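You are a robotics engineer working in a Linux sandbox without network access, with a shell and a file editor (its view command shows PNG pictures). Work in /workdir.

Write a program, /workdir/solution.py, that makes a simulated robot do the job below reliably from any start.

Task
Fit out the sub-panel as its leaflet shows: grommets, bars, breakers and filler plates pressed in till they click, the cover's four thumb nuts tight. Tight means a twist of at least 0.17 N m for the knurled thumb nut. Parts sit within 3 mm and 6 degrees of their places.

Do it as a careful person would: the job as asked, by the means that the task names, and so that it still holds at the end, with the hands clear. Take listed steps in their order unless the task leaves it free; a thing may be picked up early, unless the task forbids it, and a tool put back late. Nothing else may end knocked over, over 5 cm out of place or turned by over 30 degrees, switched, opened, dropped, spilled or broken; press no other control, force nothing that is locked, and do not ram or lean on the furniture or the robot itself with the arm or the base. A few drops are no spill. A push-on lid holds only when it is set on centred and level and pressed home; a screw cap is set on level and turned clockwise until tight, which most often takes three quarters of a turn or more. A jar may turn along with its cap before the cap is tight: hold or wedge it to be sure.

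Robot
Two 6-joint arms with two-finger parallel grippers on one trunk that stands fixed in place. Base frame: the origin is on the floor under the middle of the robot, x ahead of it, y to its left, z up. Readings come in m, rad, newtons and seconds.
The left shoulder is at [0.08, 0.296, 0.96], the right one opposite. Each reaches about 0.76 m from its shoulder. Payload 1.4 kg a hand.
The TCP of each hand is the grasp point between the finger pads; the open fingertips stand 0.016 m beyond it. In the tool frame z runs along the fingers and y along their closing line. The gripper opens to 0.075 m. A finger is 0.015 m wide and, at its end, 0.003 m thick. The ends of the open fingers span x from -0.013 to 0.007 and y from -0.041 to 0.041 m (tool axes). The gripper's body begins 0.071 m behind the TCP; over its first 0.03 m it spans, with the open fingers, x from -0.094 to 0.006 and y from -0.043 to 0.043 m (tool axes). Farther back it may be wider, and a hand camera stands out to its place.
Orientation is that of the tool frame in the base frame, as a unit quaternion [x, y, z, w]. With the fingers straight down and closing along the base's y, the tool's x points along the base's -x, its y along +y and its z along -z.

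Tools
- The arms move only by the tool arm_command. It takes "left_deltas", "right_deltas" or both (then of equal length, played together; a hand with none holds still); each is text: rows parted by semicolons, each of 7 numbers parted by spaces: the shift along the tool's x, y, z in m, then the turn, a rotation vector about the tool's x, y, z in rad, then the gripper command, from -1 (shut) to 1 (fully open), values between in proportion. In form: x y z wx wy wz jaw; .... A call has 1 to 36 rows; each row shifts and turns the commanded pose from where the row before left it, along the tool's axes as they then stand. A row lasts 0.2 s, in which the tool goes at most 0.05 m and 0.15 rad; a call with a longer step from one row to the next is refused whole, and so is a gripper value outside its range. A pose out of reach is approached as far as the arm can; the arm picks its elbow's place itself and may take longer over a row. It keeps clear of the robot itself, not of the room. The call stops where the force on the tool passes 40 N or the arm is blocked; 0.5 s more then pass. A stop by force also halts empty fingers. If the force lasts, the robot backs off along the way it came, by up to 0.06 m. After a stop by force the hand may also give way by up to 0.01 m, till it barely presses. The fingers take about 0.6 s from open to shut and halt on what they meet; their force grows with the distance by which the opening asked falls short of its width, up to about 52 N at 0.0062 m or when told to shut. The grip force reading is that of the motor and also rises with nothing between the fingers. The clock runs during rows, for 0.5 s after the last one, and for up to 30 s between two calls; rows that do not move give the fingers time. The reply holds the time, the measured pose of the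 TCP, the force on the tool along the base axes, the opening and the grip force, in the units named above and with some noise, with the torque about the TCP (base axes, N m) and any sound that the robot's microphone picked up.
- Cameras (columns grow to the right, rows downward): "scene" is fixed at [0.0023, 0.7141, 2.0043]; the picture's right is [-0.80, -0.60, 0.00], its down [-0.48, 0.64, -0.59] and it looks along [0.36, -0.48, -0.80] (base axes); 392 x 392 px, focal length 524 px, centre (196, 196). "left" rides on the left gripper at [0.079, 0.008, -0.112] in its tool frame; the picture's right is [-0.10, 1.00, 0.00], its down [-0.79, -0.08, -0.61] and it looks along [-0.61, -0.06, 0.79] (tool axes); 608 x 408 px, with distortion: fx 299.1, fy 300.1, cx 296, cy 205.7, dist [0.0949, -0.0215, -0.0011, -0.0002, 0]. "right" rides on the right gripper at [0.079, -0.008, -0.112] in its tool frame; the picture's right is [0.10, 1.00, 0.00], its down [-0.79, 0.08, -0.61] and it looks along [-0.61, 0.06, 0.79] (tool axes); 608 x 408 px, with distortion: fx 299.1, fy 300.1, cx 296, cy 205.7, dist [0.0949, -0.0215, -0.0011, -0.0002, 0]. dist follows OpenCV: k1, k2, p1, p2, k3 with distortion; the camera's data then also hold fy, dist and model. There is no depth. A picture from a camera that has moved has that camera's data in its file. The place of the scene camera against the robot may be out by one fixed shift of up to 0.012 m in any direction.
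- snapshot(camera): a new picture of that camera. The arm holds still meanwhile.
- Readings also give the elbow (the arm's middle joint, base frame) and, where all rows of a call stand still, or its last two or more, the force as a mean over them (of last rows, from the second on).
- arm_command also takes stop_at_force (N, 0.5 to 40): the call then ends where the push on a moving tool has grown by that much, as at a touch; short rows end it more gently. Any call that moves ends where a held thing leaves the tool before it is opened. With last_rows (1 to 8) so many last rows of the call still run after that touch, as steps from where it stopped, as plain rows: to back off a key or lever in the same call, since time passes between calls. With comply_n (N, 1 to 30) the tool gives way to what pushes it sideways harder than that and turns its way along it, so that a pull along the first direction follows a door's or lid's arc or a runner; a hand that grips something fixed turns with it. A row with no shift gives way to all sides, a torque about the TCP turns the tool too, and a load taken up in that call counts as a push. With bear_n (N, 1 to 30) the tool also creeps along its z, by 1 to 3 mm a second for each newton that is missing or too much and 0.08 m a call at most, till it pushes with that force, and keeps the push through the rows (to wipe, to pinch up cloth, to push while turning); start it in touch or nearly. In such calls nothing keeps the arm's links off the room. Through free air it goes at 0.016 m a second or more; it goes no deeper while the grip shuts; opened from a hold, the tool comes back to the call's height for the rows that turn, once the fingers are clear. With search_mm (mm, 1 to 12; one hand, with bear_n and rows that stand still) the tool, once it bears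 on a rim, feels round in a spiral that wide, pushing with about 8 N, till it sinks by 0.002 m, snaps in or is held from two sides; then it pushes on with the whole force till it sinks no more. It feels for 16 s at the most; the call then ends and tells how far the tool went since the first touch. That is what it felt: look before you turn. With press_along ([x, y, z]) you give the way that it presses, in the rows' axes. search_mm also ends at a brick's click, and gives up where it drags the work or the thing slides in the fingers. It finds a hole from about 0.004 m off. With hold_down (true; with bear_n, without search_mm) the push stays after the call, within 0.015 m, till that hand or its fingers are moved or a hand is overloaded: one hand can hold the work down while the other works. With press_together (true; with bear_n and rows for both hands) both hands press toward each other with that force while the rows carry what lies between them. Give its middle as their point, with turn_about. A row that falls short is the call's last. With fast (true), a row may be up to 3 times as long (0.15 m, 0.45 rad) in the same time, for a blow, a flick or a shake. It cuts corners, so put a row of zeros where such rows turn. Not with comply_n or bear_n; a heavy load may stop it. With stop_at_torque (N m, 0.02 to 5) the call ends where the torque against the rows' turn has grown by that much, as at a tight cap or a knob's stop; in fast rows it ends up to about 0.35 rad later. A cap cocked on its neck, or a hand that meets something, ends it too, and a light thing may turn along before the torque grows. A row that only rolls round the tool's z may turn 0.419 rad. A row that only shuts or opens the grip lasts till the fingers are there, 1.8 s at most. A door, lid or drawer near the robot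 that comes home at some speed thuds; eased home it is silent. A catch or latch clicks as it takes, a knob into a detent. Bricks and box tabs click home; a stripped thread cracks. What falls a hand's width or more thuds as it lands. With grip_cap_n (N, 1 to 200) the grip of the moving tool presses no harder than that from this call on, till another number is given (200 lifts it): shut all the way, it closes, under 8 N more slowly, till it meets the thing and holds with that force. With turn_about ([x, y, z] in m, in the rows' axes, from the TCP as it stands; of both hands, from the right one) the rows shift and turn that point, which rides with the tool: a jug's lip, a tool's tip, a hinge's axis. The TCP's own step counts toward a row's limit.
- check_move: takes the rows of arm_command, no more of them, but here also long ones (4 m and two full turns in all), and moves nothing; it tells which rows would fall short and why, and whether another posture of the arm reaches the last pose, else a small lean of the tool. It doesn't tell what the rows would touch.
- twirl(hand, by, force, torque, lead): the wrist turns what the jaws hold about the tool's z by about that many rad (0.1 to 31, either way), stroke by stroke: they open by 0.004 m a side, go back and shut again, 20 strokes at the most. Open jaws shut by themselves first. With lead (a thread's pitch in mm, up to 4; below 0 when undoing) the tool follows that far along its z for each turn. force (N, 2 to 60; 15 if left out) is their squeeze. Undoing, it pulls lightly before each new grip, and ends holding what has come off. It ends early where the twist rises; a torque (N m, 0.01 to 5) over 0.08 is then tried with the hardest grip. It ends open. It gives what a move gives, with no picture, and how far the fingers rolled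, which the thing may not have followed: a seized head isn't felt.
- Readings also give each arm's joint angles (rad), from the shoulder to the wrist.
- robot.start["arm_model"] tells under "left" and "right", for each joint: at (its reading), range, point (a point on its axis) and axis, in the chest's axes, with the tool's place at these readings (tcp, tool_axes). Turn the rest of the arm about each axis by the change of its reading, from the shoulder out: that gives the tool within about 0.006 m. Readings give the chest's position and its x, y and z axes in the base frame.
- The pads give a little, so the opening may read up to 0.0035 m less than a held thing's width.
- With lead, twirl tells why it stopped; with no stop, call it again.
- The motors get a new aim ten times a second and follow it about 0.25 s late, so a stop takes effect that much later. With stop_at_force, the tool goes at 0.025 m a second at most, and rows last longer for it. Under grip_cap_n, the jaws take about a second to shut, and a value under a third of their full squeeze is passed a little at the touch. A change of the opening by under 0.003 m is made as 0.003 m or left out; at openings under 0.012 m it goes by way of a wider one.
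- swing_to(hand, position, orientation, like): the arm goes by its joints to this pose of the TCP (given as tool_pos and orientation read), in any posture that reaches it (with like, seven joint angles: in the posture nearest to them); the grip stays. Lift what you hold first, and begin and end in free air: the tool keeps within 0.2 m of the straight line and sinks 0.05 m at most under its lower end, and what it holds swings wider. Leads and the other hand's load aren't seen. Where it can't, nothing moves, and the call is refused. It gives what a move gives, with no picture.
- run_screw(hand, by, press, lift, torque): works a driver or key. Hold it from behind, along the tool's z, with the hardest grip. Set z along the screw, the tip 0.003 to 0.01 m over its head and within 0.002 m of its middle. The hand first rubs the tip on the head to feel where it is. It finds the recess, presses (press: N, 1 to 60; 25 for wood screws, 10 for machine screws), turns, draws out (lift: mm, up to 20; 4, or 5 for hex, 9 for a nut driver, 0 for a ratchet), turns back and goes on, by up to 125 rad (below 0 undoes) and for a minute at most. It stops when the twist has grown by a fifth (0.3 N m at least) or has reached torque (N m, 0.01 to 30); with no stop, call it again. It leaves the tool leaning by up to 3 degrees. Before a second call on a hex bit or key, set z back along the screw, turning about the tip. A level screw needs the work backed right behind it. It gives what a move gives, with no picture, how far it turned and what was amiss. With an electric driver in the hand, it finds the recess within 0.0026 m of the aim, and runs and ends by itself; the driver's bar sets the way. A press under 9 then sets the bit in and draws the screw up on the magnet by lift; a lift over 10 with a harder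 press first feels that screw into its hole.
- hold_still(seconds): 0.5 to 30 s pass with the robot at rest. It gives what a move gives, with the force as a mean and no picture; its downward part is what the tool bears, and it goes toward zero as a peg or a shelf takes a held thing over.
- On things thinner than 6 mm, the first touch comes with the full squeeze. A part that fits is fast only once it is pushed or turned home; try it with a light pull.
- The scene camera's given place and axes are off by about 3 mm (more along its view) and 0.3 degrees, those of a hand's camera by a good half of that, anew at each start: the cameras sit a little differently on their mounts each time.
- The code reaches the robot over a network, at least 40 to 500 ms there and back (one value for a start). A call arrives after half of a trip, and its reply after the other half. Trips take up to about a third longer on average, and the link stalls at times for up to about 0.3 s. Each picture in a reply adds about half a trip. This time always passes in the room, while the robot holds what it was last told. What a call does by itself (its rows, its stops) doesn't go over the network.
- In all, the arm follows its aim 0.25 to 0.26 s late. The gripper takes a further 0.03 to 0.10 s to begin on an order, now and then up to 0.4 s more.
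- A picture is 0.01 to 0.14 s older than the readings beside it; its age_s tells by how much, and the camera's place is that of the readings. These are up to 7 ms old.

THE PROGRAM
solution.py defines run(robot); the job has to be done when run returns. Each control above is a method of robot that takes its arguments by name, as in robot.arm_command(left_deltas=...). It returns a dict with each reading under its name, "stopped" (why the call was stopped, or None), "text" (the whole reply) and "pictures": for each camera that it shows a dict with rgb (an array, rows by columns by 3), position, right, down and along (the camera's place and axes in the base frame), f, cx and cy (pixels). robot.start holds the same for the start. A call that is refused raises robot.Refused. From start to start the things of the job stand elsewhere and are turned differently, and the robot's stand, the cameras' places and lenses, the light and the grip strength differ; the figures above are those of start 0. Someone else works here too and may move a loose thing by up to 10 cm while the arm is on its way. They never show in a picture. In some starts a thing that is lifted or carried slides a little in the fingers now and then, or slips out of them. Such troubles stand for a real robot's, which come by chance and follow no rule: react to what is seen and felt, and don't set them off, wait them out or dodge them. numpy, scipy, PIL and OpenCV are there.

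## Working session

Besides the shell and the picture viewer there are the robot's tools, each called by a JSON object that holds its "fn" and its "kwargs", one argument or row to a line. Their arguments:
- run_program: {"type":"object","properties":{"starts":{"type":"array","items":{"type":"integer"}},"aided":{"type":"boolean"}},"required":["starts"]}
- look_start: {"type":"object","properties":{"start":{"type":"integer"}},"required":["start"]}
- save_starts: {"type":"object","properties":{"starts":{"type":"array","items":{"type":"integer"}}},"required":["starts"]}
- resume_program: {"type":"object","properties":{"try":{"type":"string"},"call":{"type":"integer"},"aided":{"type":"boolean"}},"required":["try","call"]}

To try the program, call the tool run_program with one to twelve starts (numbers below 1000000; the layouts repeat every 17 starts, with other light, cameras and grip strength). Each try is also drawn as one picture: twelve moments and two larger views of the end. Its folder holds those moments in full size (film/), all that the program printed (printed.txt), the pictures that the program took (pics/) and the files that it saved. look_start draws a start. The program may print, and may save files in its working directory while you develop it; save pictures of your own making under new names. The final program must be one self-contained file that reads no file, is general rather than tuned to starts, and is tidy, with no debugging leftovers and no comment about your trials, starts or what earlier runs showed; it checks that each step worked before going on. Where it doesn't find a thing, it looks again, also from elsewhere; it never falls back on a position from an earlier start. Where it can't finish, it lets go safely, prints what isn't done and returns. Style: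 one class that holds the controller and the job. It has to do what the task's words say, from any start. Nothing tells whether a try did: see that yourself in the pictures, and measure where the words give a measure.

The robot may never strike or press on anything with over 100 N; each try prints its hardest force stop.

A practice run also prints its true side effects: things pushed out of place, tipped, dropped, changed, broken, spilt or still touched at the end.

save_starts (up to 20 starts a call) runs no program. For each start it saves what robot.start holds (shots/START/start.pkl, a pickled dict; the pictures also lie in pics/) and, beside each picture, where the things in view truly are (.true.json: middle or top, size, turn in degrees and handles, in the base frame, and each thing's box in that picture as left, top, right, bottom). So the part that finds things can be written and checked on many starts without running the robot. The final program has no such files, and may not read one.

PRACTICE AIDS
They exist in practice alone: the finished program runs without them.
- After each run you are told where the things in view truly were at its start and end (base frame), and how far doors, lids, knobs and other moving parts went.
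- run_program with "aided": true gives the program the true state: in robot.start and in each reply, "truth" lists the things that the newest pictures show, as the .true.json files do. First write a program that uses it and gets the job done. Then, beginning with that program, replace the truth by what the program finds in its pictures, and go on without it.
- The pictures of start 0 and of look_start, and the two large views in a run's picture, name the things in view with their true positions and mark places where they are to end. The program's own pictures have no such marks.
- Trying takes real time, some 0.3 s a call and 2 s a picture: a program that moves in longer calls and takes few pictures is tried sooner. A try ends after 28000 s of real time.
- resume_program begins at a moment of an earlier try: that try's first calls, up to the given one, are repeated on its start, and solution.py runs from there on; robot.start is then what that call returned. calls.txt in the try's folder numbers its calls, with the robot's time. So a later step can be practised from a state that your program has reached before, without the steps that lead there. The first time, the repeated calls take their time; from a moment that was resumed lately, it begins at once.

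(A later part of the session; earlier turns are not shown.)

View /tmp/m.png

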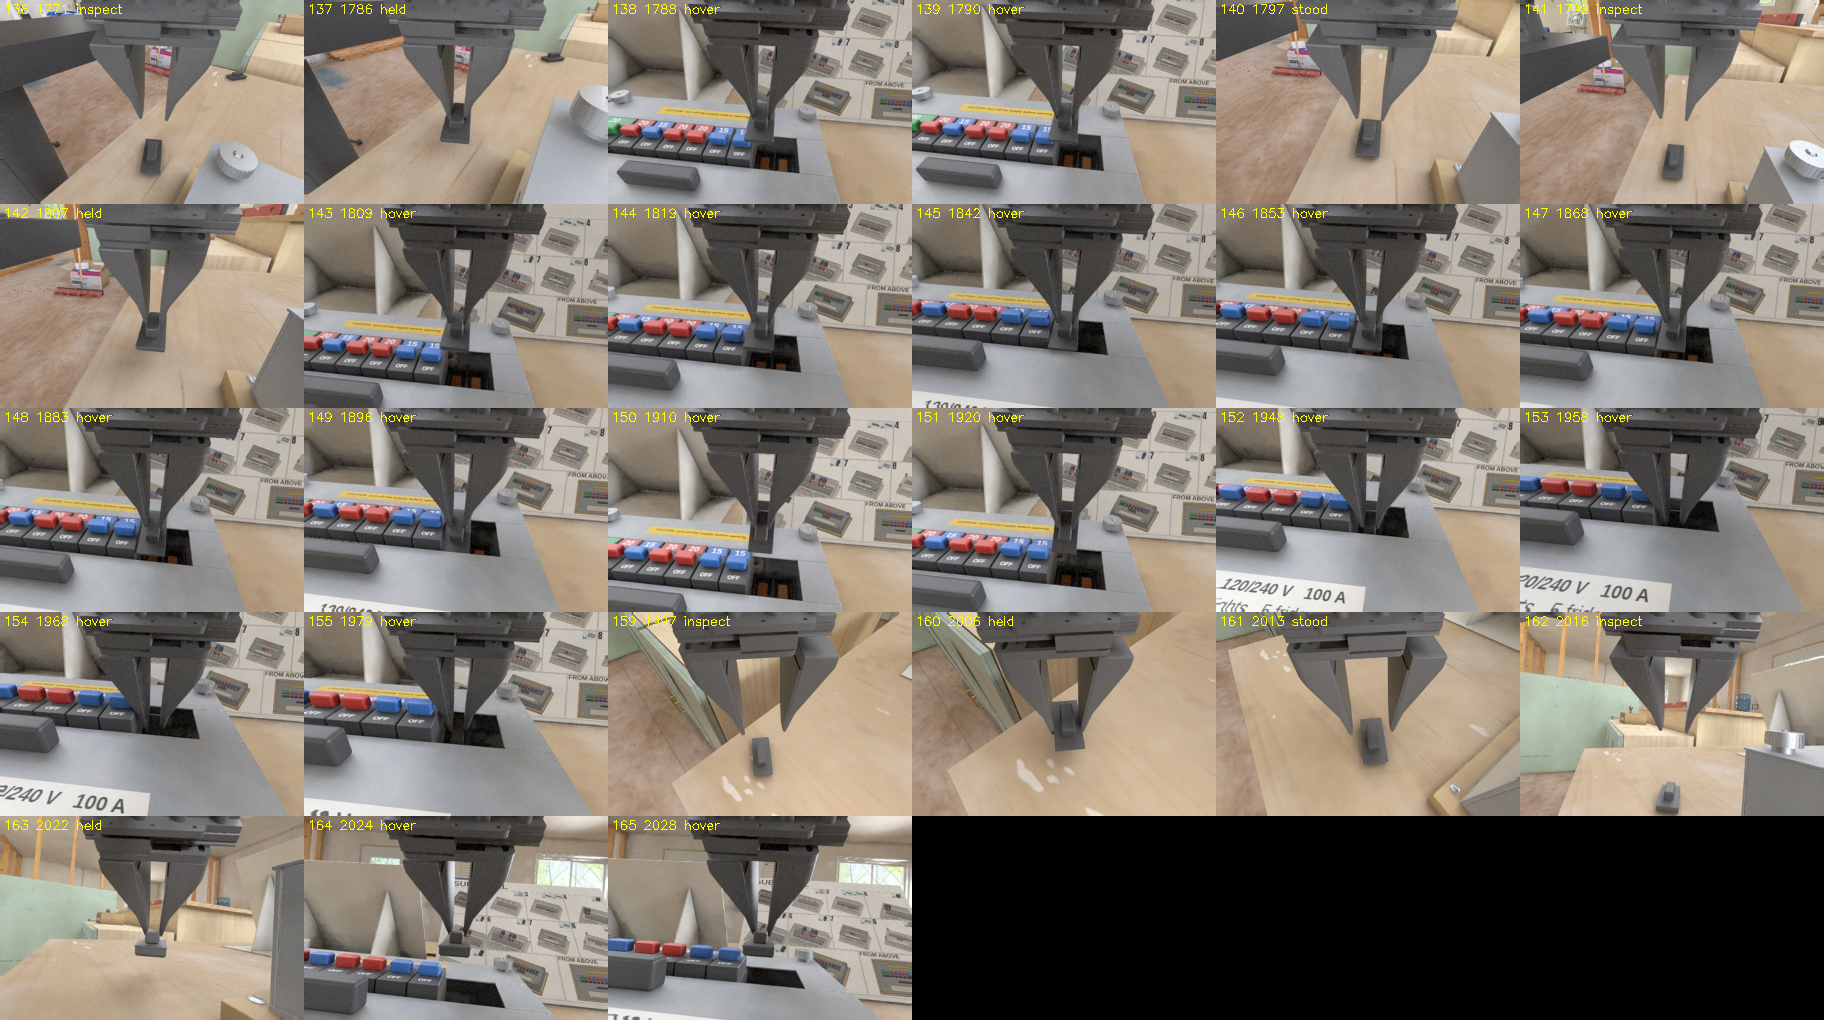

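```bash
cd /workdir; awk -F'[][ ]' '$2>=1786 && $2<=1987' runs/047_start102/log.txt | grep -v "view\|found\|reply\|settle\|travel\|recheck" | sed 's/  */ /g; s/^\[\([0-9]*\) [0-9]*\]/\1/' | cut -c1-170 | awk '{printf "%s | ",$0}' | fold -w 240; echo; cat src/j_seat.py | grep -v "#dbg" | sed -n 1,150p
```

```text
1786 held 0.29 89 [ 1.1 0. 0.5 0. -1.7 0. ] | 1786 held 0.46 86 [-1.3 -0.3 6.1 1.2 -2.4 -2.5] | 1786 held 0.45 86 [ -1.8 -0.2 6.9 0.8 -16.2 -1.3] | 1786 seat right depth 0 value 0.56 | 1786 CHECKPOINT 1786 brought | 1788 held 0.22 88 [ 0.9 
0. 0.4 0. -0.3 -0.1] | 1788 held 0.35 85 [-1.5 -0.3 6.2 1.4 -0.5 -3. ] | 1788 held 0.26 180 [-19.2 -0.1 -5. 0.4 57.4 -1. ] | 1788 SETBACK slot 9 the part does not show in the fingers | 1788 seat right depth 0 value 0.56 | 1788 CHECKPOINT 17
88 brought | 1790 held 0.20 89 [ 0.9 0. 0.5 0.1 0.2 -0.3] | 1790 held 0.34 86 [-1.6 -0.3 6.3 1.4 -0.5 -3. ] | 1790 held 0.34 88 [ -2.8 -0.2 6.2 0.9 -66.4 -1.4] | 1790 SETBACK slot 9 the part does not show in the fingers | 1797 pick filler p
late right depth 1 value 0.24 then seat ease 0.97 [0.38 0.129 0.75 ] | 1805 closed 10.6 of 11.0 52.1 | 1807 held 0.29 109 [-1. -0. -0.4 -0.1 -0.6 0. ] | 1807 held 0.47 109 [-3. -0.2 4.5 1. -1.2 -1.5] | 1807 held 0.48 107 [-3.3 -0.2 5.1 0.5 
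-5. -0.7] | 1807 seat right depth 0 value 0.83 | 1807 CHECKPOINT 1807 brought | 1809 held 0.41 105 [-0.1 -0.2 -0. 0.2 9.9 -1.6] | 1809 held 0.41 107 [-0.5 -0.1 0.4 -0.1 1. -0.9] | 1809 held 0.42 106 [-0.3 -0.1 0.4 0.1 9.5 -1.1] | 1809 local
 0.56 103 [ 0.1 0. -0. -0. -0. -0. ] | 1809 local 0.80 313 [ 0.2 0.3 -0.5 -0.1 -0.8 1.1] | 1819 held 0.30 108 [-0. -0.1 0. -0.3 -0. -0.9] | 1819 held 0.34 115 [-2.8 -0. 1.3 -0. 0.5 -0.8] | 1819 held 0.35 110 [ -0.5 -0.1 -0.6 0.3 -45.2 -0.3]
 | 1819 local 0.51 83 [ 0.3 -0.2 -0.1 -0.2 -0.2 -0.1] | 1819 local 0.71 354 [ 0.6 -0.3 -0.5 -0.4 -1.1 1. ] | 1835 down 4 0.9 0.6 11.7 | 1.5 -0.7 11.7 | | 1836 wiggled [ 5.1 -5.8 7. ] | 1839 down 3 4.0 -4.3 6.8 | 3.2 -4.4 6.9 | | 1840 wiggle
d [ 0.5 -4.4 6.2] | 1840 nudged [0. 0.] [-4.4 -0.4] [ 0.77 0.05 -0.63] 6.2 | 1842 held 0.34 108 [-0.3 0.1 -0.1 -0.3 22.7 1. ] | 1842 held 0.35 119 [-2. 0. -1.2 0.1 1.3 0.9] | 1842 held 0.44 111 [-0.9 -0. -0.5 0.1 95.7 0.4] | 1842 local 0.38
 52 [ 1. -0.4 -0.1 -0.2 -1. 0.1] | 1842 local 0.64 344 [ 0.9 0.2 0.9 2.5 -0.1 0.9] | 1850 down 4 0.7 -0.4 9.4 | 0.3 -0.4 9.5 | | 1851 wiggled [ 0.9 -0.2 9.3] | 1851 nudged [1. 0.] [ 0.8 -0.9] [ 0.77 0.05 -0.63] 9.3 | 1853 held 0.35 105 [-0.
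 -0. -0. 0.1 14. 0.3] | 1853 held 0.37 118 [-2.9 -0. 1. 0.2 -0.8 -0.2] | 1853 held 0.39 114 [ 1.5 -0.1 0.4 0. 134.6 -1.2] | 1853 local 0.52 59 [-0.3 0.5 0.6 0.5 0.4 -0.1] | 1853 local 0.70 353 [-0.2 -0. 1. 2.1 0.1 1.5] | 1861 down 3 0.2 2.1
 10.2 | 0.1 -0.1 9.5 | | 1862 wiggled [-0.7 -2.8 7.9] | 1865 down 3 -0.2 -1.3 8.8 | -0.7 -0.8 7.8 | | 1866 wiggled [ 1.2 -1.8 7.2] | 1866 nudged [-1.5 0. ] [-3.3 -1.2] [ 0.77 0.05 -0.63] 7.2 | 1868 held 0.31 110 [-0.3 -0. -0.1 -0.2 22.7 0.3
] | 1868 held 0.34 116 [-1.6 -0. -0. 0. 1. -0.3] | 1868 held 0.45 117 [ 1.7 -0.1 -0.1 0.2 194.4 -0.6] | 1868 local 0.46 70 [-0.1 0.2 0.2 0.2 0. 0.1] | 1868 local 0.69 343 [-0. 0.3 0.8 1.5 0. 0.9] | 1880 down 10 -0.3 0.6 7.7 | 0.2 0.8 7.8 | 
| 1881 wiggled [ 2.2 -6.5 6.6] | 1881 nudged [2.5 0.5] [-4. -1.6] [ 0.77 0.05 -0.63] 6.6 | 1883 held 0.27 112 [-0.2 -0.1 -0.1 -0. 15.8 -0.5] | 1883 held 0.36 116 [-1.3 -0. 0.3 0.1 0.7 -0.2] | 1883 held 0.43 106 [ 2. -0.1 1.2 -0.2 257.1 -1.2
] | 1883 local 0.48 72 [-0.4 0.1 0.1 0.2 0.2 0.2] | 1883 local 0.73 321 [-0.3 0.6 0.3 0.6 -0.3 0.7] | 1893 down 5 1.7 -1.3 6.2 | 1.3 -0.5 6.5 | | 1894 wiggled [ 0.2 -5.4 6.2] | 1894 nudged [-1. 0.5] [-6.4 0.4] [ 0.77 0.05 -0.63] 6.2 | 1896 
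held 0.33 108 [ 0.3 -0. 0.2 0.2 -35.7 -0.3] | 1896 held 0.32 106 [ 1. -0. 0.1 -0.1 -0.2 -0.4] | 1896 held 0.41 88 [ 3.4 -0. 1.2 -0.2 239.5 -0.8] | 1896 local 0.46 95 [-0.4 0.7 2.3 1.8 5. -2.7] | 1896 local 0.63 344 [-0.4 1.2 1.2 -0.7 0.6 -0
.6] | 1906 down 5 2.4 -9.3 4.7 | 2.1 -9.1 4.2 | | 1907 wiggled [ 2.2 -9. 3.5] | 1907 nudged [2.5 0. ] [-6.6 -2.1] [ 0.77 0.05 -0.63] 3.5 | 1907 FAILED slot 9 | 1907 seat right depth 0 value 0.22 | 1907 CHECKPOINT 1907 brought | 1910 held 0.
28 107 [-0.1 0.1 -0. 0.1 11.6 1. ] | 1910 held 0.27 119 [-2.5 0.1 -1.7 0.3 1.3 0.5] | 1910 held 0.34 100 [ 3.9 0.1 -2.4 -0.1 109.2 0.5] | 1910 local 0.59 135 [ 1.6 0.7 0.7 0.9 -1.2 -0.6] | 1910 local 0.77 321 [ 1.6 1.3 0.1 -1. -1.1 0. ] | 1
920 held 0.25 104 [-0.1 0. -0.1 -0. 12.4 0.3] | 1920 held 0.27 111 [-0.3 0. -0.9 0.2 -0.3 0.1] | 1920 held 0.30 103 [ 1.8 -0. 0.5 -0.1 190.1 -0.4] | 1920 local 0.55 103 [ 1.7 -0.4 -1.8 -0.4 -1.2 -1.6] | 1920 local 0.77 289 [ 1.6 -0.1 -2.5 -
3.1 -3.7 1.3] | 1946 down 9 1.9 -5.6 0.5 | 2.5 -13.1 -12.1 | | 1946 nudged [0. 0.] [-13.2 -2.3] [ 0.76 0.04 -0.65] -12.1 | 1948 held 0.30 46 [-0.1 0.1 -0.1 -0.3 9.2 0.4] | 1948 held 0.37 51 [-1.5 0. -1.3 0.1 0.7 0.4] | 1948 held 0.47 44 [ 1
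.9 0.1 -0.9 -0.2 276.7 0.4] | 1948 local 0.33 22 [ 0.1 -0.9 -1.1 -1.2 0.4 -0.4] | 1948 local 0.61 331 [-0.1 0.3 1.1 3.4 1.4 0.9] | 1956 down 3 2.3 -8.0 -3.9 | 2.0 -10.3 -19.7 | | 1956 nudged [1. 0.] [-9.3 -1.9] [ 0.76 0.04 -0.65] -19.7 | 19
58 held 0.14 11 [ 0. 0. 0. -0. 0.5 0. ] | 1958 held 0.31 11 [ 2.7 -0. 2. 0. 0.4 -0. ] | 1958 held 0.33 10 [ 2.6 -0. 1.8 0. 28.2 -0. ] | 1958 local 0.35 70 [ 1.6 0. 2.4 1.5 4.9 -2.9] | 1958 local 0.55 284 [ 0.1 -0.2 0.4 3.2 3.1 0.7] | 1963 d
own 0 | 1963 nudged [-1.5 0. ] [-5. -2.2] [ 0.76 0.04 -0.65] -17.9 | 1964 thrust 14 [ 0.1 1.9 -17.6] [ 0.4 -0.4 0. ] False | 1965 thrust 20 [ -0.6 3. -17.2] [ 0.4 -0.3 0.1] False | 1966 thrust 25 [ -0.8 4.1 -17.6] [ 0.8 -0.3 0.2] False | 19
68 held 0.28 23 [-0. 0. -0. -0.1 -3.6 0.1] | 1968 held 0.33 26 [-1.9 0. -1.9 -0.2 0.5 0.1] | 1968 held 0.37 26 [-1.4 0. -2. -0.1 27.5 0. ] | 1968 local 0.35 65 [ 1.9 0.3 2.5 1.5 2.3 -2.1] | 1968 local 0.51 224 [-1. 0.4 0.4 1.5 2.1 -0.1] | 1
973 down 0 | 1973 nudged [2. 0.] [ 1.3 -1.5] [ 0.76 0.04 -0.65] -14.2 | 1974 thrust 14 [ 0.2 1.8 -17.9] [ 0.2 -0.5 -0.1] False | 1975 thrust 22 [ 0.8 2.6 -18.3] [ 0.7 -0.4 0. ] False | 1977 regain [ 2. -1. -9. -33. -7. 8.] None | 1977 thrus
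t 30 [ 1.4 5.7 -18.2] [ 1.4 -0.5 0. ] False | 1979 held 0.35 50 [ 0.1 0. 0. 0.1 -4. 0.4] | 1979 held 0.43 60 [-1.8 0.1 -1.4 0. 0.7 1.1] | 1979 held 0.39 55 [-1.4 0.1 -2. 0.2 38.1 1. ] | 1979 local 0.40 87 [-0. 0.3 2.7 2.3 4.7 -2. ] | 1979 l
ocal 0.54 223 [-1.8 0.2 0.7 1.8 2.7 -0.8] | 1984 down 0 | 1984 nudged [-2. 0.] [-6.5 -0.2] [ 0.76 0.04 -0.65] -12.2 | 1984 FAILED slot 9 | 1985 regain [ -5. 6. -12. 7. -3. -3.] None | 1985 stand right depth 1 value 0.11 | 1986 SETBACK slot 
9 stopped in row 7 (right hand): the held thing left the tool; the commanded pose is now the measured one | 1987 regain [-2. -0. 5. -5. -1. -1.] None | 

    # ------------------------------------------------------------ seating a part

    def seen_pose(self, view, thing, pose, at, spread):
        """Where a view shows a fixed thing (None: the panel), judged at one place on it."""
        back = inv(view.pose)
        others = [(model, back @ T) for model, T in self.scene(thing)[1 if thing else 2:]]
        problem = view, thing.kind.model if thing else PANEL, back @ pose, others
        found = fit(*problem, stiffness(spread, 0.004, at), (5, 3, 2, 1.5))
        if found and found.score < 0.45:
            found = seek(*problem, stiffness(3 * spread, 0.01, at))
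        return view.pose @ found.T if found and found.score > 0.45 and found.count > 80 else pose

    def sight_seat(self, hand, seat):
        """Look at the held part and at its seat (given on the panel); gives the tool's pose that would seat it."""
        view = self.look(hand)
        if not self.fit_held(view, hand):
            raise Setback('the part does not show in the fingers')
        if hand.held.kind.name.endswith('breaker'):
            self.check_ends(view, hand)
        panel = self.seen_pose(view, None, self.panel, seat, 0.001)
        for cover in self.parts if hand.held.kind.name == 'filler plate' else ():
            if cover.kind.name == 'cover':
                at = inv(cover.pose) @ self.panel @ seat
                shift = put(inv(panel) @ self.seen_pose(view, cover, cover.pose, at, 0.0015), at[:3, 3]) - seat[:3, 3]
                seat = frame(shift * (0.3, 1, 0)) @ seat
        return panel @ seat @ hand.grip.tool

    def hover(self, hand, seat):
        """Bring the held part as near over its seat as it can go untouched; gives the tool's pose that would seat it."""
        part, heights, sides = hand.held, np.arange(0.11, 0.011, -0.002), np.outer((0, 0.003, -0.003), self.panel[:3, X])
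        poses = lifted(frame(sides)[:, None] @ self.panel @ seat, heights)
        room = gaps(self.scene(part)[1:], put(poses, part.kind.skin)).min(-1)
        clear = np.cumprod(room > 0.004, 1).sum(1)
        side = np.argmax(clear + (3, 0, 0))
        high, low = heights[clear[0] - 1] + 0.003, heights[clear[side] - 1]
        self.rest(self.other(hand))
        self.travel(hand, self.raised(hand, lifted(self.panel @ seat @ hand.grip.tool, high), 0.02))
        for step in range(2):
            T = self.sight_seat(hand, seat)
            for height in (high, low)[:1 + step * bool(side)]:
                goal = lifted(frame(sides[side]) @ T, height)
                self.slide(hand, goal)
                self.settle(hand, goal, 0.001, self.foot(hand))
        return T

    @staticmethod
    def foot(hand):
        return inv(hand.grip.tool)[:3, 3]

    def lower(self, hand, T):
        """Let the held part down over its place till a light push sinks it no more; gives its height."""
        point = self.foot(hand)
        lowest, stalls = self.miss(hand, T, point)[Z], 0
        while stalls < 3 and lowest > -0.006:
            if stalls < 2:
                self.correct(hand, lifted(T, self.miss(hand, T, point)[Z] - 0.003 - 0.001 * stalls), point, 0, False)
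            else:
                self.press(hand, T, np.outer((1, 2, 2), -UP), point)
            height = self.miss(hand, T, point)[Z]
            lowest, stalls = (height, 0) if height < lowest - 0.001 else (lowest, stalls + 1)
        return self.miss(hand, T, point)[Z]

    def wiggle(self, hand, T, sway):
        """Rub the held part round over its seat under a light load, so that it drops in where it is caught on a rim."""
        angle, size = np.arange(34) * 0.55, np.r_[np.linspace(0.25, 1, 30), 0.75, 0.5, 0.25, 0] * sway
        self.press(hand, T, np.c_[size * np.cos(angle), size * np.sin(angle), np.full(34, -2.0)], self.foot(hand))
        return self.miss(hand, T, self.foot(hand))[Z]

    def enter(self, hand, seat, depth, sway):
        """Feel the held part into its seat; yields the tool's pose each time that it sinks to within a depth of it.

        Each try goes where the seat is likeliest to be; a camera errs the most along its line of sight."""
        T, deflections = self.hover(hand, seat), 0
        sight = put(T, self.foot(hand)) - (T @ self.camera_mount(hand))[:3, 3]
        spread = 0.001 ** 2 * np.eye(3) + 0.0025 ** 2 * np.outer(sight * (1, 1, 0), sight * (1, 1, 0)) / (sight @ sight)
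        odds = np.exp(-0.5 * (NUDGES @ np.linalg.inv(spread) * NUDGES).sum(1))
        for count in range(9 if sway else 14):
            if count:
                self.slide(hand, lifted(self.tool(hand), 0.008))
                T = self.sight_seat(hand, seat)
            nudge = NUDGES[(np.exp(-(norm(NUDGES[:, None] - NUDGES) / 0.0014) ** 2) @ odds).argmax()]
            aim = frame(nudge) @ T
            self.settle(hand, lifted(aim, self.miss(hand, T, self.foot(hand))[Z]), 0.001, self.foot(hand), 5, 0.003)
            height = self.lower(hand, aim)
            for _ in range(3):
                if sway and height > -0.0005:
                    before, height = height, self.wiggle(hand, aim, sway)
                    if height < depth or height > before - 0.0015:
                        break
                    height = self.lower(hand, aim)
            miss = self.miss(hand, T, self.foot(hand)) * (1, 1, 0)
            if height < depth and norm(miss) < 0.006:
                yield frame(miss) @ T
            for tried in (miss, nudge):
                odds *= 1 - 0.6 * np.exp(-(norm(NUDGES - tried) / 0.0016) ** 2)
            deflections += norm(miss - nudge) > 0.0045
            if deflections > 2:
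                break

    def leave(self, hand, pose, spare):
        part, hand.held = hand.held, None
        part.pose, part.fitted = pose, True
        self.let_go(hand, spare)
        self.withdraw(hand)
        return part

    def push_home(self, hand, seat):
        """Press the held part into its seat, ever harder till it clicks."""
        self.clicked, ramp = False, np.r_[np.linspace(0.1, 1, 10), 1, 1, 1, np.linspace(0.85, 0, 7)]
        depth = 0.006 if hand.held.kind.name == 'grommet' else 0.004
        for hardest, T in zip((25, 30, 36), self.enter(hand, seat, depth, SWAY)):
            for force in np.linspace(14, hardest, 3):
                try:
                    self.press(hand, T, np.outer(force * ramp, -UP), self.foot(hand))
                except Setback:
                    self.check_hold(hand)
                    self.regain(hand)
                if self.clicked:
                    self.leave(hand, self.panel @ seat, 0.005)
                    return True
        return False

    def lay_cover(self, hand, seat):
        for _ in self.enter(hand, seat, 0.004, SWAY):
            cover = self.leave(hand, self.panel @ seat, 0.012)
            self.recheck(self.look(hand), cover)
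            return True
        return False

    def start_nut(self, hand, seat):
        for _ in self.enter(hand, seat, 0.011, 0):
            self.leave(hand, self.panel @ seat, 0.012)
            return True
        return False

    # ------------------------------------------------------------ winding a nut down

    def best_arc(self, nut):
        """The hand, and its poses in steps of 3 degrees clockwise, that turn a nut the farthest in one stroke."""
        grips, best = grips_of(nut.kind.name), NS(value=0)
        tools = lifted((nut.pose @ about(Z, np.radians(np.arange(0, -720, -3))))[:, None] @ grips.tool, 0.001)
        for hand in self.hands:
            postures = self.joints(hand, tools[:120])
            free = (slack(hand.arm, postures) > 0.08) & (tools[0, :, Z, Z] < -0.4)
            free[free] = self.arm_room(hand, postures[free], self.obstacles(nut), 0.038) > 0.0015
            for bend, worth in ((0.8, 1), (0, 0.5)):
                run = np.zeros(len(grips.tool), int)
                for i, row in enumerate(np.tile(free & (postures[..., 2] > bend), (2, 1))):
                    run = np.minimum((run + 1) * row, 80)
```

```bash
cd /workdir; ls; wc -l src/*
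```

```text
data
pics
runs
shots
solution.py
solution_final_045.py
src
src_bak_038
src_bak_041
src_bak_042
src_bak_043
src_bak_044
src_bak_0440
src_bak_045
src_bak_0720
src_bak_0930
start0
tools
v
   177 src/a_geom.py
   384 src/b_vision.py
    95 src/c_models.py
   187 src/d_parts.py
   168 src/e_job.py
   299 src/f_motion.py
   294 src/g_find.py
   153 src/h_plan.py
   340 src/i_act.py
   175 src/i_free.py
   222 src/j_seat.py
    91 src/k_run.py
  2585 total
```

```bash
cd /workdir; cat src/g_find.py
```

```text
    # ------------------------------------------------------------ finding the parts

    def scene(self, without=None):
        return [(TABLE, frame((0, 0, TABLE_Z))), (PANEL, self.panel)] + [
            (part.kind.model, part.pose) for part in self.parts if part is not without]

    def around(self, view, pose, without=None):
        """What may hide or border a thing at this pose, in the camera's frame."""
        back, toward = inv(view.pose), pose[:3, 3] - view.pose[:3, 3]
        things = self.scene(without)
        offsets = np.array([put(T, model.corners.mean(0)) for model, T in things]) - view.pose[:3, 3]
        reach = np.array([norm(model.high - model.low) / 2 + 0.09 for model, _ in things])
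        near = norm(np.cross(offsets, toward / norm(toward))) < reach
        return [(model, back @ T) for (model, T), keep in zip(things, near) if keep]

    @staticmethod
    def total_gain(views, dots, poses):
        total = np.zeros(len(poses))
        for view in views:
            P = put(inv(view.pose), poses[:, :3, 3])
            seen = np.flatnonzero((np.abs(pixels(view, P) - view.size / 2) < view.size / 2 + 40).all(1) & (norm(P) < 0.65))
            for some in np.array_split(seen, len(seen) * len(dots) // 100000 + 1):
                gain, area = gains(view, dots, poses[some])
                total[some] += gain - area
        return total

    def levels(self, spots):
        """The height on which a part would lie at each spot; only after a mishap can one lie on the panel."""
        if not self.mishaps:
            return np.full(spots.shape[:-1], TABLE_Z)
        heights, fixed = np.arange(0.1, 0, -0.001), [(part.kind.model, part.pose) for part in self.parts if part.fitted]
        filled = gaps(fixed + [(PANEL, self.panel)],
                      spots[..., None, :] * (1, 1, 0) + np.outer(TABLE_Z + heights, UP)) < 0.0005
        return TABLE_Z + (filled * heights).max(-1)

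    def surface(self, step, margin):
        """Spots all over the table, a little above it."""
        spots = put(self.panel, grid(np.arange(-0.54 - margin, 0.55 + margin, step),
                                     np.arange(-0.24 - margin, 0.2 + margin, step), [0]))
        return np.c_[spots[:, :2], self.levels(spots) + 0.012]

    @staticmethod
    def misfit(views, spots):
        """How badly what is known accounts for the pictures at each spot; 0.5 where none shows it."""
        total, count = np.full(len(spots), 5e-4), np.full(len(spots), 1e-3)
        for view in views:
            P = put(inv(view.pose), spots)
            u, v = (pixels(view, P) / COARSE + 0.5).clip(0, np.array(view.depth.shape[::-1]) - 1).astype(int).T
            weight = (P[:, Z] < view.depth[v, u] + 0.003) * (P[:, Z] > 0) * (norm(P) < 0.65) / norm(P) ** 4
            total, count = total + weight * -view.known[v, u], count + weight
        return total / count

    def refine(self, views, offer):
        """Climb from a rough pose on the table to the best gain near it."""
        kind, (place, level) = offer.kind, np.split(twist(offer.pose @ inv(offer.rest.pose))[[X, Y, 5, Z]], [3])
        steps = grid((0, -0.5, 0.5), (0, -0.5, 0.5), np.array([0, -1, 1]) / kind.radius if offer.rest.turns else [0])
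        for span in (1, 1, 0.5, 0.5, 0.25):
            places = place + span * kind.step * steps
            gain = self.total_gain(views, offer.rest.dots, flat_poses(places, level[0]) @ offer.rest.pose)
            place = places[gain.argmax()]
        offer.pose, offer.merit = flat_poses(place, level[0]) @ offer.rest.pose, gain.max()

    def fit_lying(self, view, part, closely=False):
        """Fit a part that lies on something level to one view's edges."""
        level = frame(part.kind.middle) @ inv(frame(-part.pose[:3, 3]) @ part.pose)
        prior = stiffness(0.005, (0.08, 0.08, 0.08 if part.kind.turns else 0.002), frame(part.kind.middle))
        prior += stiffness((1, 1, 0.002 if closely else 0.001), (0.005, 0.005, 9), level)
        problem = view, part.kind.model, inv(view.pose) @ part.pose, self.around(view, part.pose, part), prior
        return seek(*problem) if closely else fit(*problem, (6, 3, 1.5))

    def recheck(self, view, part):
        """Set a lying part's pose as a close view shows it; gives how well they agree, or None if too little shows."""
        found = self.fit_lying(view, part)
        if found and found.score < 0.6:
            found = self.fit_lying(view, part, closely=True)
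        if not found or found.count < len(part.kind.model.marks) / 14:
            return None
        middle, shift = put(part.pose, part.kind.middle), view.pose @ found.T @ inv(part.pose)
        log(f'   recheck {part.kind.name} {found.score:.2f} {found.count}/{len(part.kind.model.marks)}', ((put(shift, middle) - middle) * 1000).round(1), (twist(shift)[3:] * 1000).round())  #dbg
        if found.score > 0.35:
            part.pose = frame(put(shift, middle)) @ about(Z, twist(shift)[5]) @ frame(-middle) @ part.pose
        return found.score

    @staticmethod
    def identify(views, part):
        """Tell by its colours whether a part is another of the same form or lies end for end; True if it was mistaken.

        It takes stronger signs to undo such a correction than it took to make it."""
        kinds = [part.kind] + [kind for kind in KINDS.values() if kind is not part.kind
                               and np.allclose(kind.model.corners, part.kind.model.corners)]
        options = [(kind, part.pose @ about(Z, turn)) for kind in kinds for turn in (0, np.pi)[:1 + (kind.turns == 1)]]
        merits = np.array([sum(exact_gain(view, kind.model, pose) for view in views) for kind, pose in options])
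        if len(options) > 1: log('   identify', part.kind.name, (merits - merits[0]).round())  #dbg
        mistaken = merits.max() - merits[0] > part.lead
        if mistaken:
            (part.kind, part.pose), part.lead = options[merits.argmax()], merits.max() - merits[0]
        return mistaken

    def read_paints(self, view, without=None):
        view.suits = rate_paints(self.locate(view))
        explain(view, self.scene(without))
        return view

    def loose(self):
        return [part for part in self.parts if not part.fitted and not any(part is hand.held for hand in self.hands)]

    def forget(self, part):
        log('FORGET', part.kind.name, put(part.pose, part.kind.middle).round(3))  #dbg
        self.parts = [other for other in self.parts if other is not part]
        self.doubts.append(NS(kind=part.kind, spot=put(part.pose, part.kind.middle)))

    def losses(self):
        """For each kind of which a part is missing, where one was last lost."""
        return [lost for lost in {lost.kind.name: lost for lost in self.doubts}.values() if self.missing(lost.kind)]

    def review(self, view, target):
        """Check a part and its neighbours against a new view; True if they lie as was thought.

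        One that two searches have borne out is not doubted again."""
        same = True
        for part in self.loose():
            if gaps([(part.kind.model, part.pose)], put(target.pose, target.kind.few[:, :3]), 0.07).min() < 0.06:
                score, middle = self.recheck(view, part), put(part.pose, part.kind.middle)
                doubtful = score is not None and score < 0.3 or part is target and not score
                if doubtful and sum(norm(middle - lost.spot) < 0.005 for lost in self.doubts) < 2:
                    self.forget(part)
                    same = False
        return same

    def sharpen(self, views, part):
        """Set a lying part's pose from the edges in the nearest views; gives how well they agree with it."""
        kind, middle, seen = part.kind, put(part.pose, part.kind.middle), []
        for view in sorted(views, key=lambda view: norm(view.pose[:3, 3] - middle)):
            off_centre = np.abs(pixels(view, put(inv(view.pose), middle)) / view.size - 0.5).max()
            if len(seen) < 4 and off_centre < 0.5 + kind.radius:
                marks = outline(view, kind.model, inv(view.pose) @ part.pose, self.around(view, part.pose, part))
                seen += [(view, marks)] * (len(marks.idx) > len(kind.model.marks) / 14)
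        if not seen:
            return 0
        for span, count, blur in ((0.004 + min(kind.radius, 0.05) / 5, 9, 2), (0.002, 3, 1.2)):
            steps = np.linspace(-span, span, count)
            yaws = steps[::2] / kind.radius * 0.8 if part.rest.turns else [0]
            moves = frame(middle) @ flat_poses(grid(steps, steps, yaws), 0) @ frame(-middle)
            gain = sum(edge_gains(view, marks, inv(view.pose) @ moves @ part.pose, blur) for view, marks in seen)
            part.pose = moves[gain.argmax()] @ part.pose
        part.edge = gain.max() / len(seen)  #dbg
        middle, found = put(part.pose, kind.middle), [(0, 0, 0, 0, 1e-9)]
        for view, _ in seen:
            f = self.fit_lying(view, part)
            if f:
                shift = view.pose @ f.T @ inv(part.pose)
                found.append([*(put(shift, middle) - middle)[:2], twist(shift)[5], f.score, f.count / f.T[Z, 3] ** 2])
        found = np.array(found)
        part.scores = found[1:, 3]  #dbg
        x, y, yaw = np.average(found[:, :3], 0, found[:, 4] * found[:, 3] ** 4 + 1e-9)
        part.pose = frame(middle + (x, y, 0)) @ about(Z, yaw) @ frame(-middle) @ part.pose
        return np.average(found[:, 3], 0, found[:, 4] * found[:, 3] + 1e-9)

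    def find_parts(self, views):
        """Add the parts that are not yet known. The best offer is checked ever more closely till it is taken or dropped."""
        for view in views:
            self.read_paints(view)
        for lost in self.losses():
            self.hunt(views, lost)
        spots = self.surface(0.007, 0.04)
        for family in FAMILIES:
            seeds = spots[self.misfit(views, spots) > 1, :2]
            offers = [offer for kind in family if self.missing(kind) and len(seeds)
                      for offer in self.offers(views, kind, seeds)]
            patience = 120 * sum(self.missing(kind) for kind in family)
            while offers and patience:
                patience -= 1
                best = offers.pop(np.argmax([offer.merit for offer in offers]))
                if best.stage == 0:
                    self.refine(views, best)
                elif best.stage == 1:
                    best.score = self.sharpen(views, best)
                    gain = max(self.total_gain(views, best.rest.dots, best.pose[None])[0], 1000 * (best.score - 0.75))
                    best.merit = gain * min(1, best.rest.odds * best.score / 0.78) ** 2
                else:
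                    self.add_part(views, best)
                    log('found', best.kind.name, put(best.pose, best.kind.middle).round(3), f'{best.score:.2f} {best.merit:.0f}')  #dbg
                    offers = [offer for offer in offers if self.missing(offer.kind) and not overlap(offer, best)]
                    continue
                best.stage += 1
                twin = any(o.kind is best.kind and o.stage >= best.stage
                           and norm(twist(inv(o.pose) @ best.pose) * (1, 1, 1, 0.03, 0.03, 0.03)) < 0.003 for o in offers)
                if (best.merit > 0 and best.score > 0.42 and not twin
                        and not any(overlap(best, part) for part in self.parts)):
                    offers.append(best)

    def likely_poses(self, views, kind, spots):
        """Poses in which a part may lie about these spots, at any tilt: a crowd of them climbs on edges and colours."""
        random, edges = self.random, [stray_edges(view, self.scene()) for view in views]
        ways, shows = aspects(views[0], kind.model)
        busy = sum(sample(cv2.GaussianBlur(norm(field), (0, 0), 7), pixels(view, put(inv(view.pose), spots)))
                   * self.shown(view.pose, spots) for view, field in zip(views, edges)) ** 2 + 1e-9
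        spots = random.choice(spots, 30000, p=busy / busy.sum())
        poses = flat_poses(np.c_[spots[:, :2], random.uniform(0, 2 * np.pi, len(spots))], spots[:, Z] - 0.012)
        poses = poses @ random.choice([rest.pose for rest in kind.landings], len(poses))
        for blur, count in zip(np.geomspace(4, 1.2, 12), np.geomspace(600, 30, 12).astype(int)):
            steps = random.normal(size=(len(poses), 6)) * random.choice((0, 0.5, 1, 2), (len(poses), 1))
            steps[:, 3:] /= 0.7 * kind.radius
            poses = poses @ frame(kind.middle) @ untwist(0.0007 * blur * steps) @ frame(-kind.middle)
            some = random.permutation(np.flatnonzero(shows.any(0)))[:int(900 / blur)]
            merit = 0.01 * self.total_gain(views, kind.few, poses)
            for view, field in zip(views, edges):
                blurred = cv2.GaussianBlur(field, (0, 0), blur) * 2.5 * blur
                problem = view, blurred, kind.model.marks[some], ways, shows[:, some]
                votes = np.concatenate([edge_votes(*problem, batch) for batch in np.array_split(poses, len(poses) // 1000)])
                merit += votes * 0.0025 * shows.any(0).sum() / len(some)
            poses = poses[np.argsort(-merit)]
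            cells = np.c_[put(poses, kind.middle), kind.radius * poses[:, :3, Z],
                          kind.radius * poses[:, :3, X] * bool(kind.turns)]
            best = poses[np.sort(np.unique(np.round(cells / 0.012), axis=0, return_index=True)[1])[:count]]
            poses = np.repeat(best, 4000 // len(best), 0)
        return best

    def fit_tilted(self, views, kind, pose):
        """A part with its whole pose fitted to the edges in several views, and how well they agree with it."""
        fits = [None] * len(views)
        for reach in (4, 2.5, 1.5):
            for i, view in enumerate(views):
                known = sum(f.info for f in fits[:i] + fits[i + 1:] if f)
                prior = stiffness(0.003, 0.1, frame(kind.middle)) + known / reach ** 2
                fits[i] = fit(view, kind.model, inv(view.pose) @ pose, self.around(view, pose), prior, (reach, 1.5))
                pose = view.pose @ fits[i].T if fits[i] else pose
        good = np.concatenate([np.zeros(20)] + [f.good for f in fits if f])
        if sum(map(bool, fits)) < 2 or not -0.01 < gaps(self.scene(), put(pose, kind.skin)).min() < 0.004:
            return NS(kind=kind, pose=pose, score=0, merit=-np.inf)
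        return NS(kind=kind, pose=pose, score=good.mean(), merit=(good - 0.35).sum())

    def likeliest(self, views, kind, spot, reach):
        """The part of a kind, within reach of a spot, that agrees best with the views that show the most there."""
        spots = self.surface(0.005, 0.04)
        spots = spots[norm((spots - spot)[:, :2]) < reach]
        if not len(spots) or len(views) < 2:
            return NS(score=0)
        views = sorted(views, key=lambda view: -self.shown(view.pose, spots[::len(spots) // 150 + 1]).sum())[:5]
        part = max((self.fit_tilted(views, kind, pose) for pose in self.likely_poses(views, kind, spots)),
                   key=lambda part: part.merit)
        log('hunted', kind.name, put(part.pose, part.kind.middle).round(3), part.pose[Z, :3].round(2), f'{part.score:.2f} {part.merit:.0f}')  #dbg
        return part

    def hunt(self, views, lost):
        """Look for a lost part near its last place: it may lie tilted, or where its colour does not show.

        A doubtful find has to be borne out by views from close by."""
        part, close, enough = self.likeliest(views, lost.kind, lost.spot, 0.15), [], 0.5
        if 0.28 < part.score < 0.58:
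            for _ in range(3):
                with suppress(NoRoom):
                    hand = self.approach([hand for hand in self.hands if not hand.held], part, close)
                    close.append(self.read_paints(self.look(hand)))
            views += close
        if len(close) > 1:
            first, spot = part, put(part.pose, part.kind.middle)
            part = self.likeliest(close, lost.kind, spot, 0.02 + part.kind.radius)
            if part.score and first.score > 0.38 and norm(put(part.pose, part.kind.middle) - spot) < 0.004:
                enough = 0.38
        if part.score > enough:
            self.add_part(views, part)

    def add_part(self, views, part):
        part.fitted, part.lead, part.turns = False, 40, 0
        self.identify(views, part)
        part.lead = 40
        self.parts.append(part)
        for view in views:
            explain(view, [(part.kind.model, part.pose)], afresh=False)

    def missing(self, kind):
        return max(0, kind.count - sum(part.kind is kind for part in self.parts))

    def offers(self, views, kind, seeds):
        """Rough poses of a kind of part that suit the pictures better than those next to them."""
        seeds, found = np.unique(np.round(seeds / kind.step), axis=0) * kind.step, []
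        footprint = grid((-1, 1), (-1, 1), [0]) * (kind.model.high - kind.model.low).min() / 4
        levels = self.levels(np.c_[seeds, 0 * seeds[:, X]][:, None] + footprint).max(1)
        for rest in kind.landings if self.mishaps else kind.rests:
            step = min(0.35, 2 * kind.step / kind.radius)
            yaws = np.arange(0, 2 * np.pi / rest.turns, step) if rest.turns else np.zeros(1)
            places = np.c_[np.repeat(seeds, len(yaws), 0), np.tile(yaws, len(seeds))]
            poses = flat_poses(places, np.repeat(levels, len(yaws))) @ rest.pose
            gain = np.zeros(len(poses))
            likely = self.total_gain(views, rest.key, poses) > 0 if kind.turns == 1 else gain == 0
            gain[likely] = self.total_gain(views, rest.few, poses[likely])
            while gain.max() > 0:
                i = gain.argmax()
                found.append(NS(kind=kind, rest=rest, pose=poses[i], merit=gain[i], stage=0, score=1))
                same_way = np.cos((places[:, 2] - places[i, 2]) * rest.turns) > 0.7
                gain[(norm(places[:, :2] - places[i, :2]) < 2.5 * kind.step) & same_way] = 0
        return found
```

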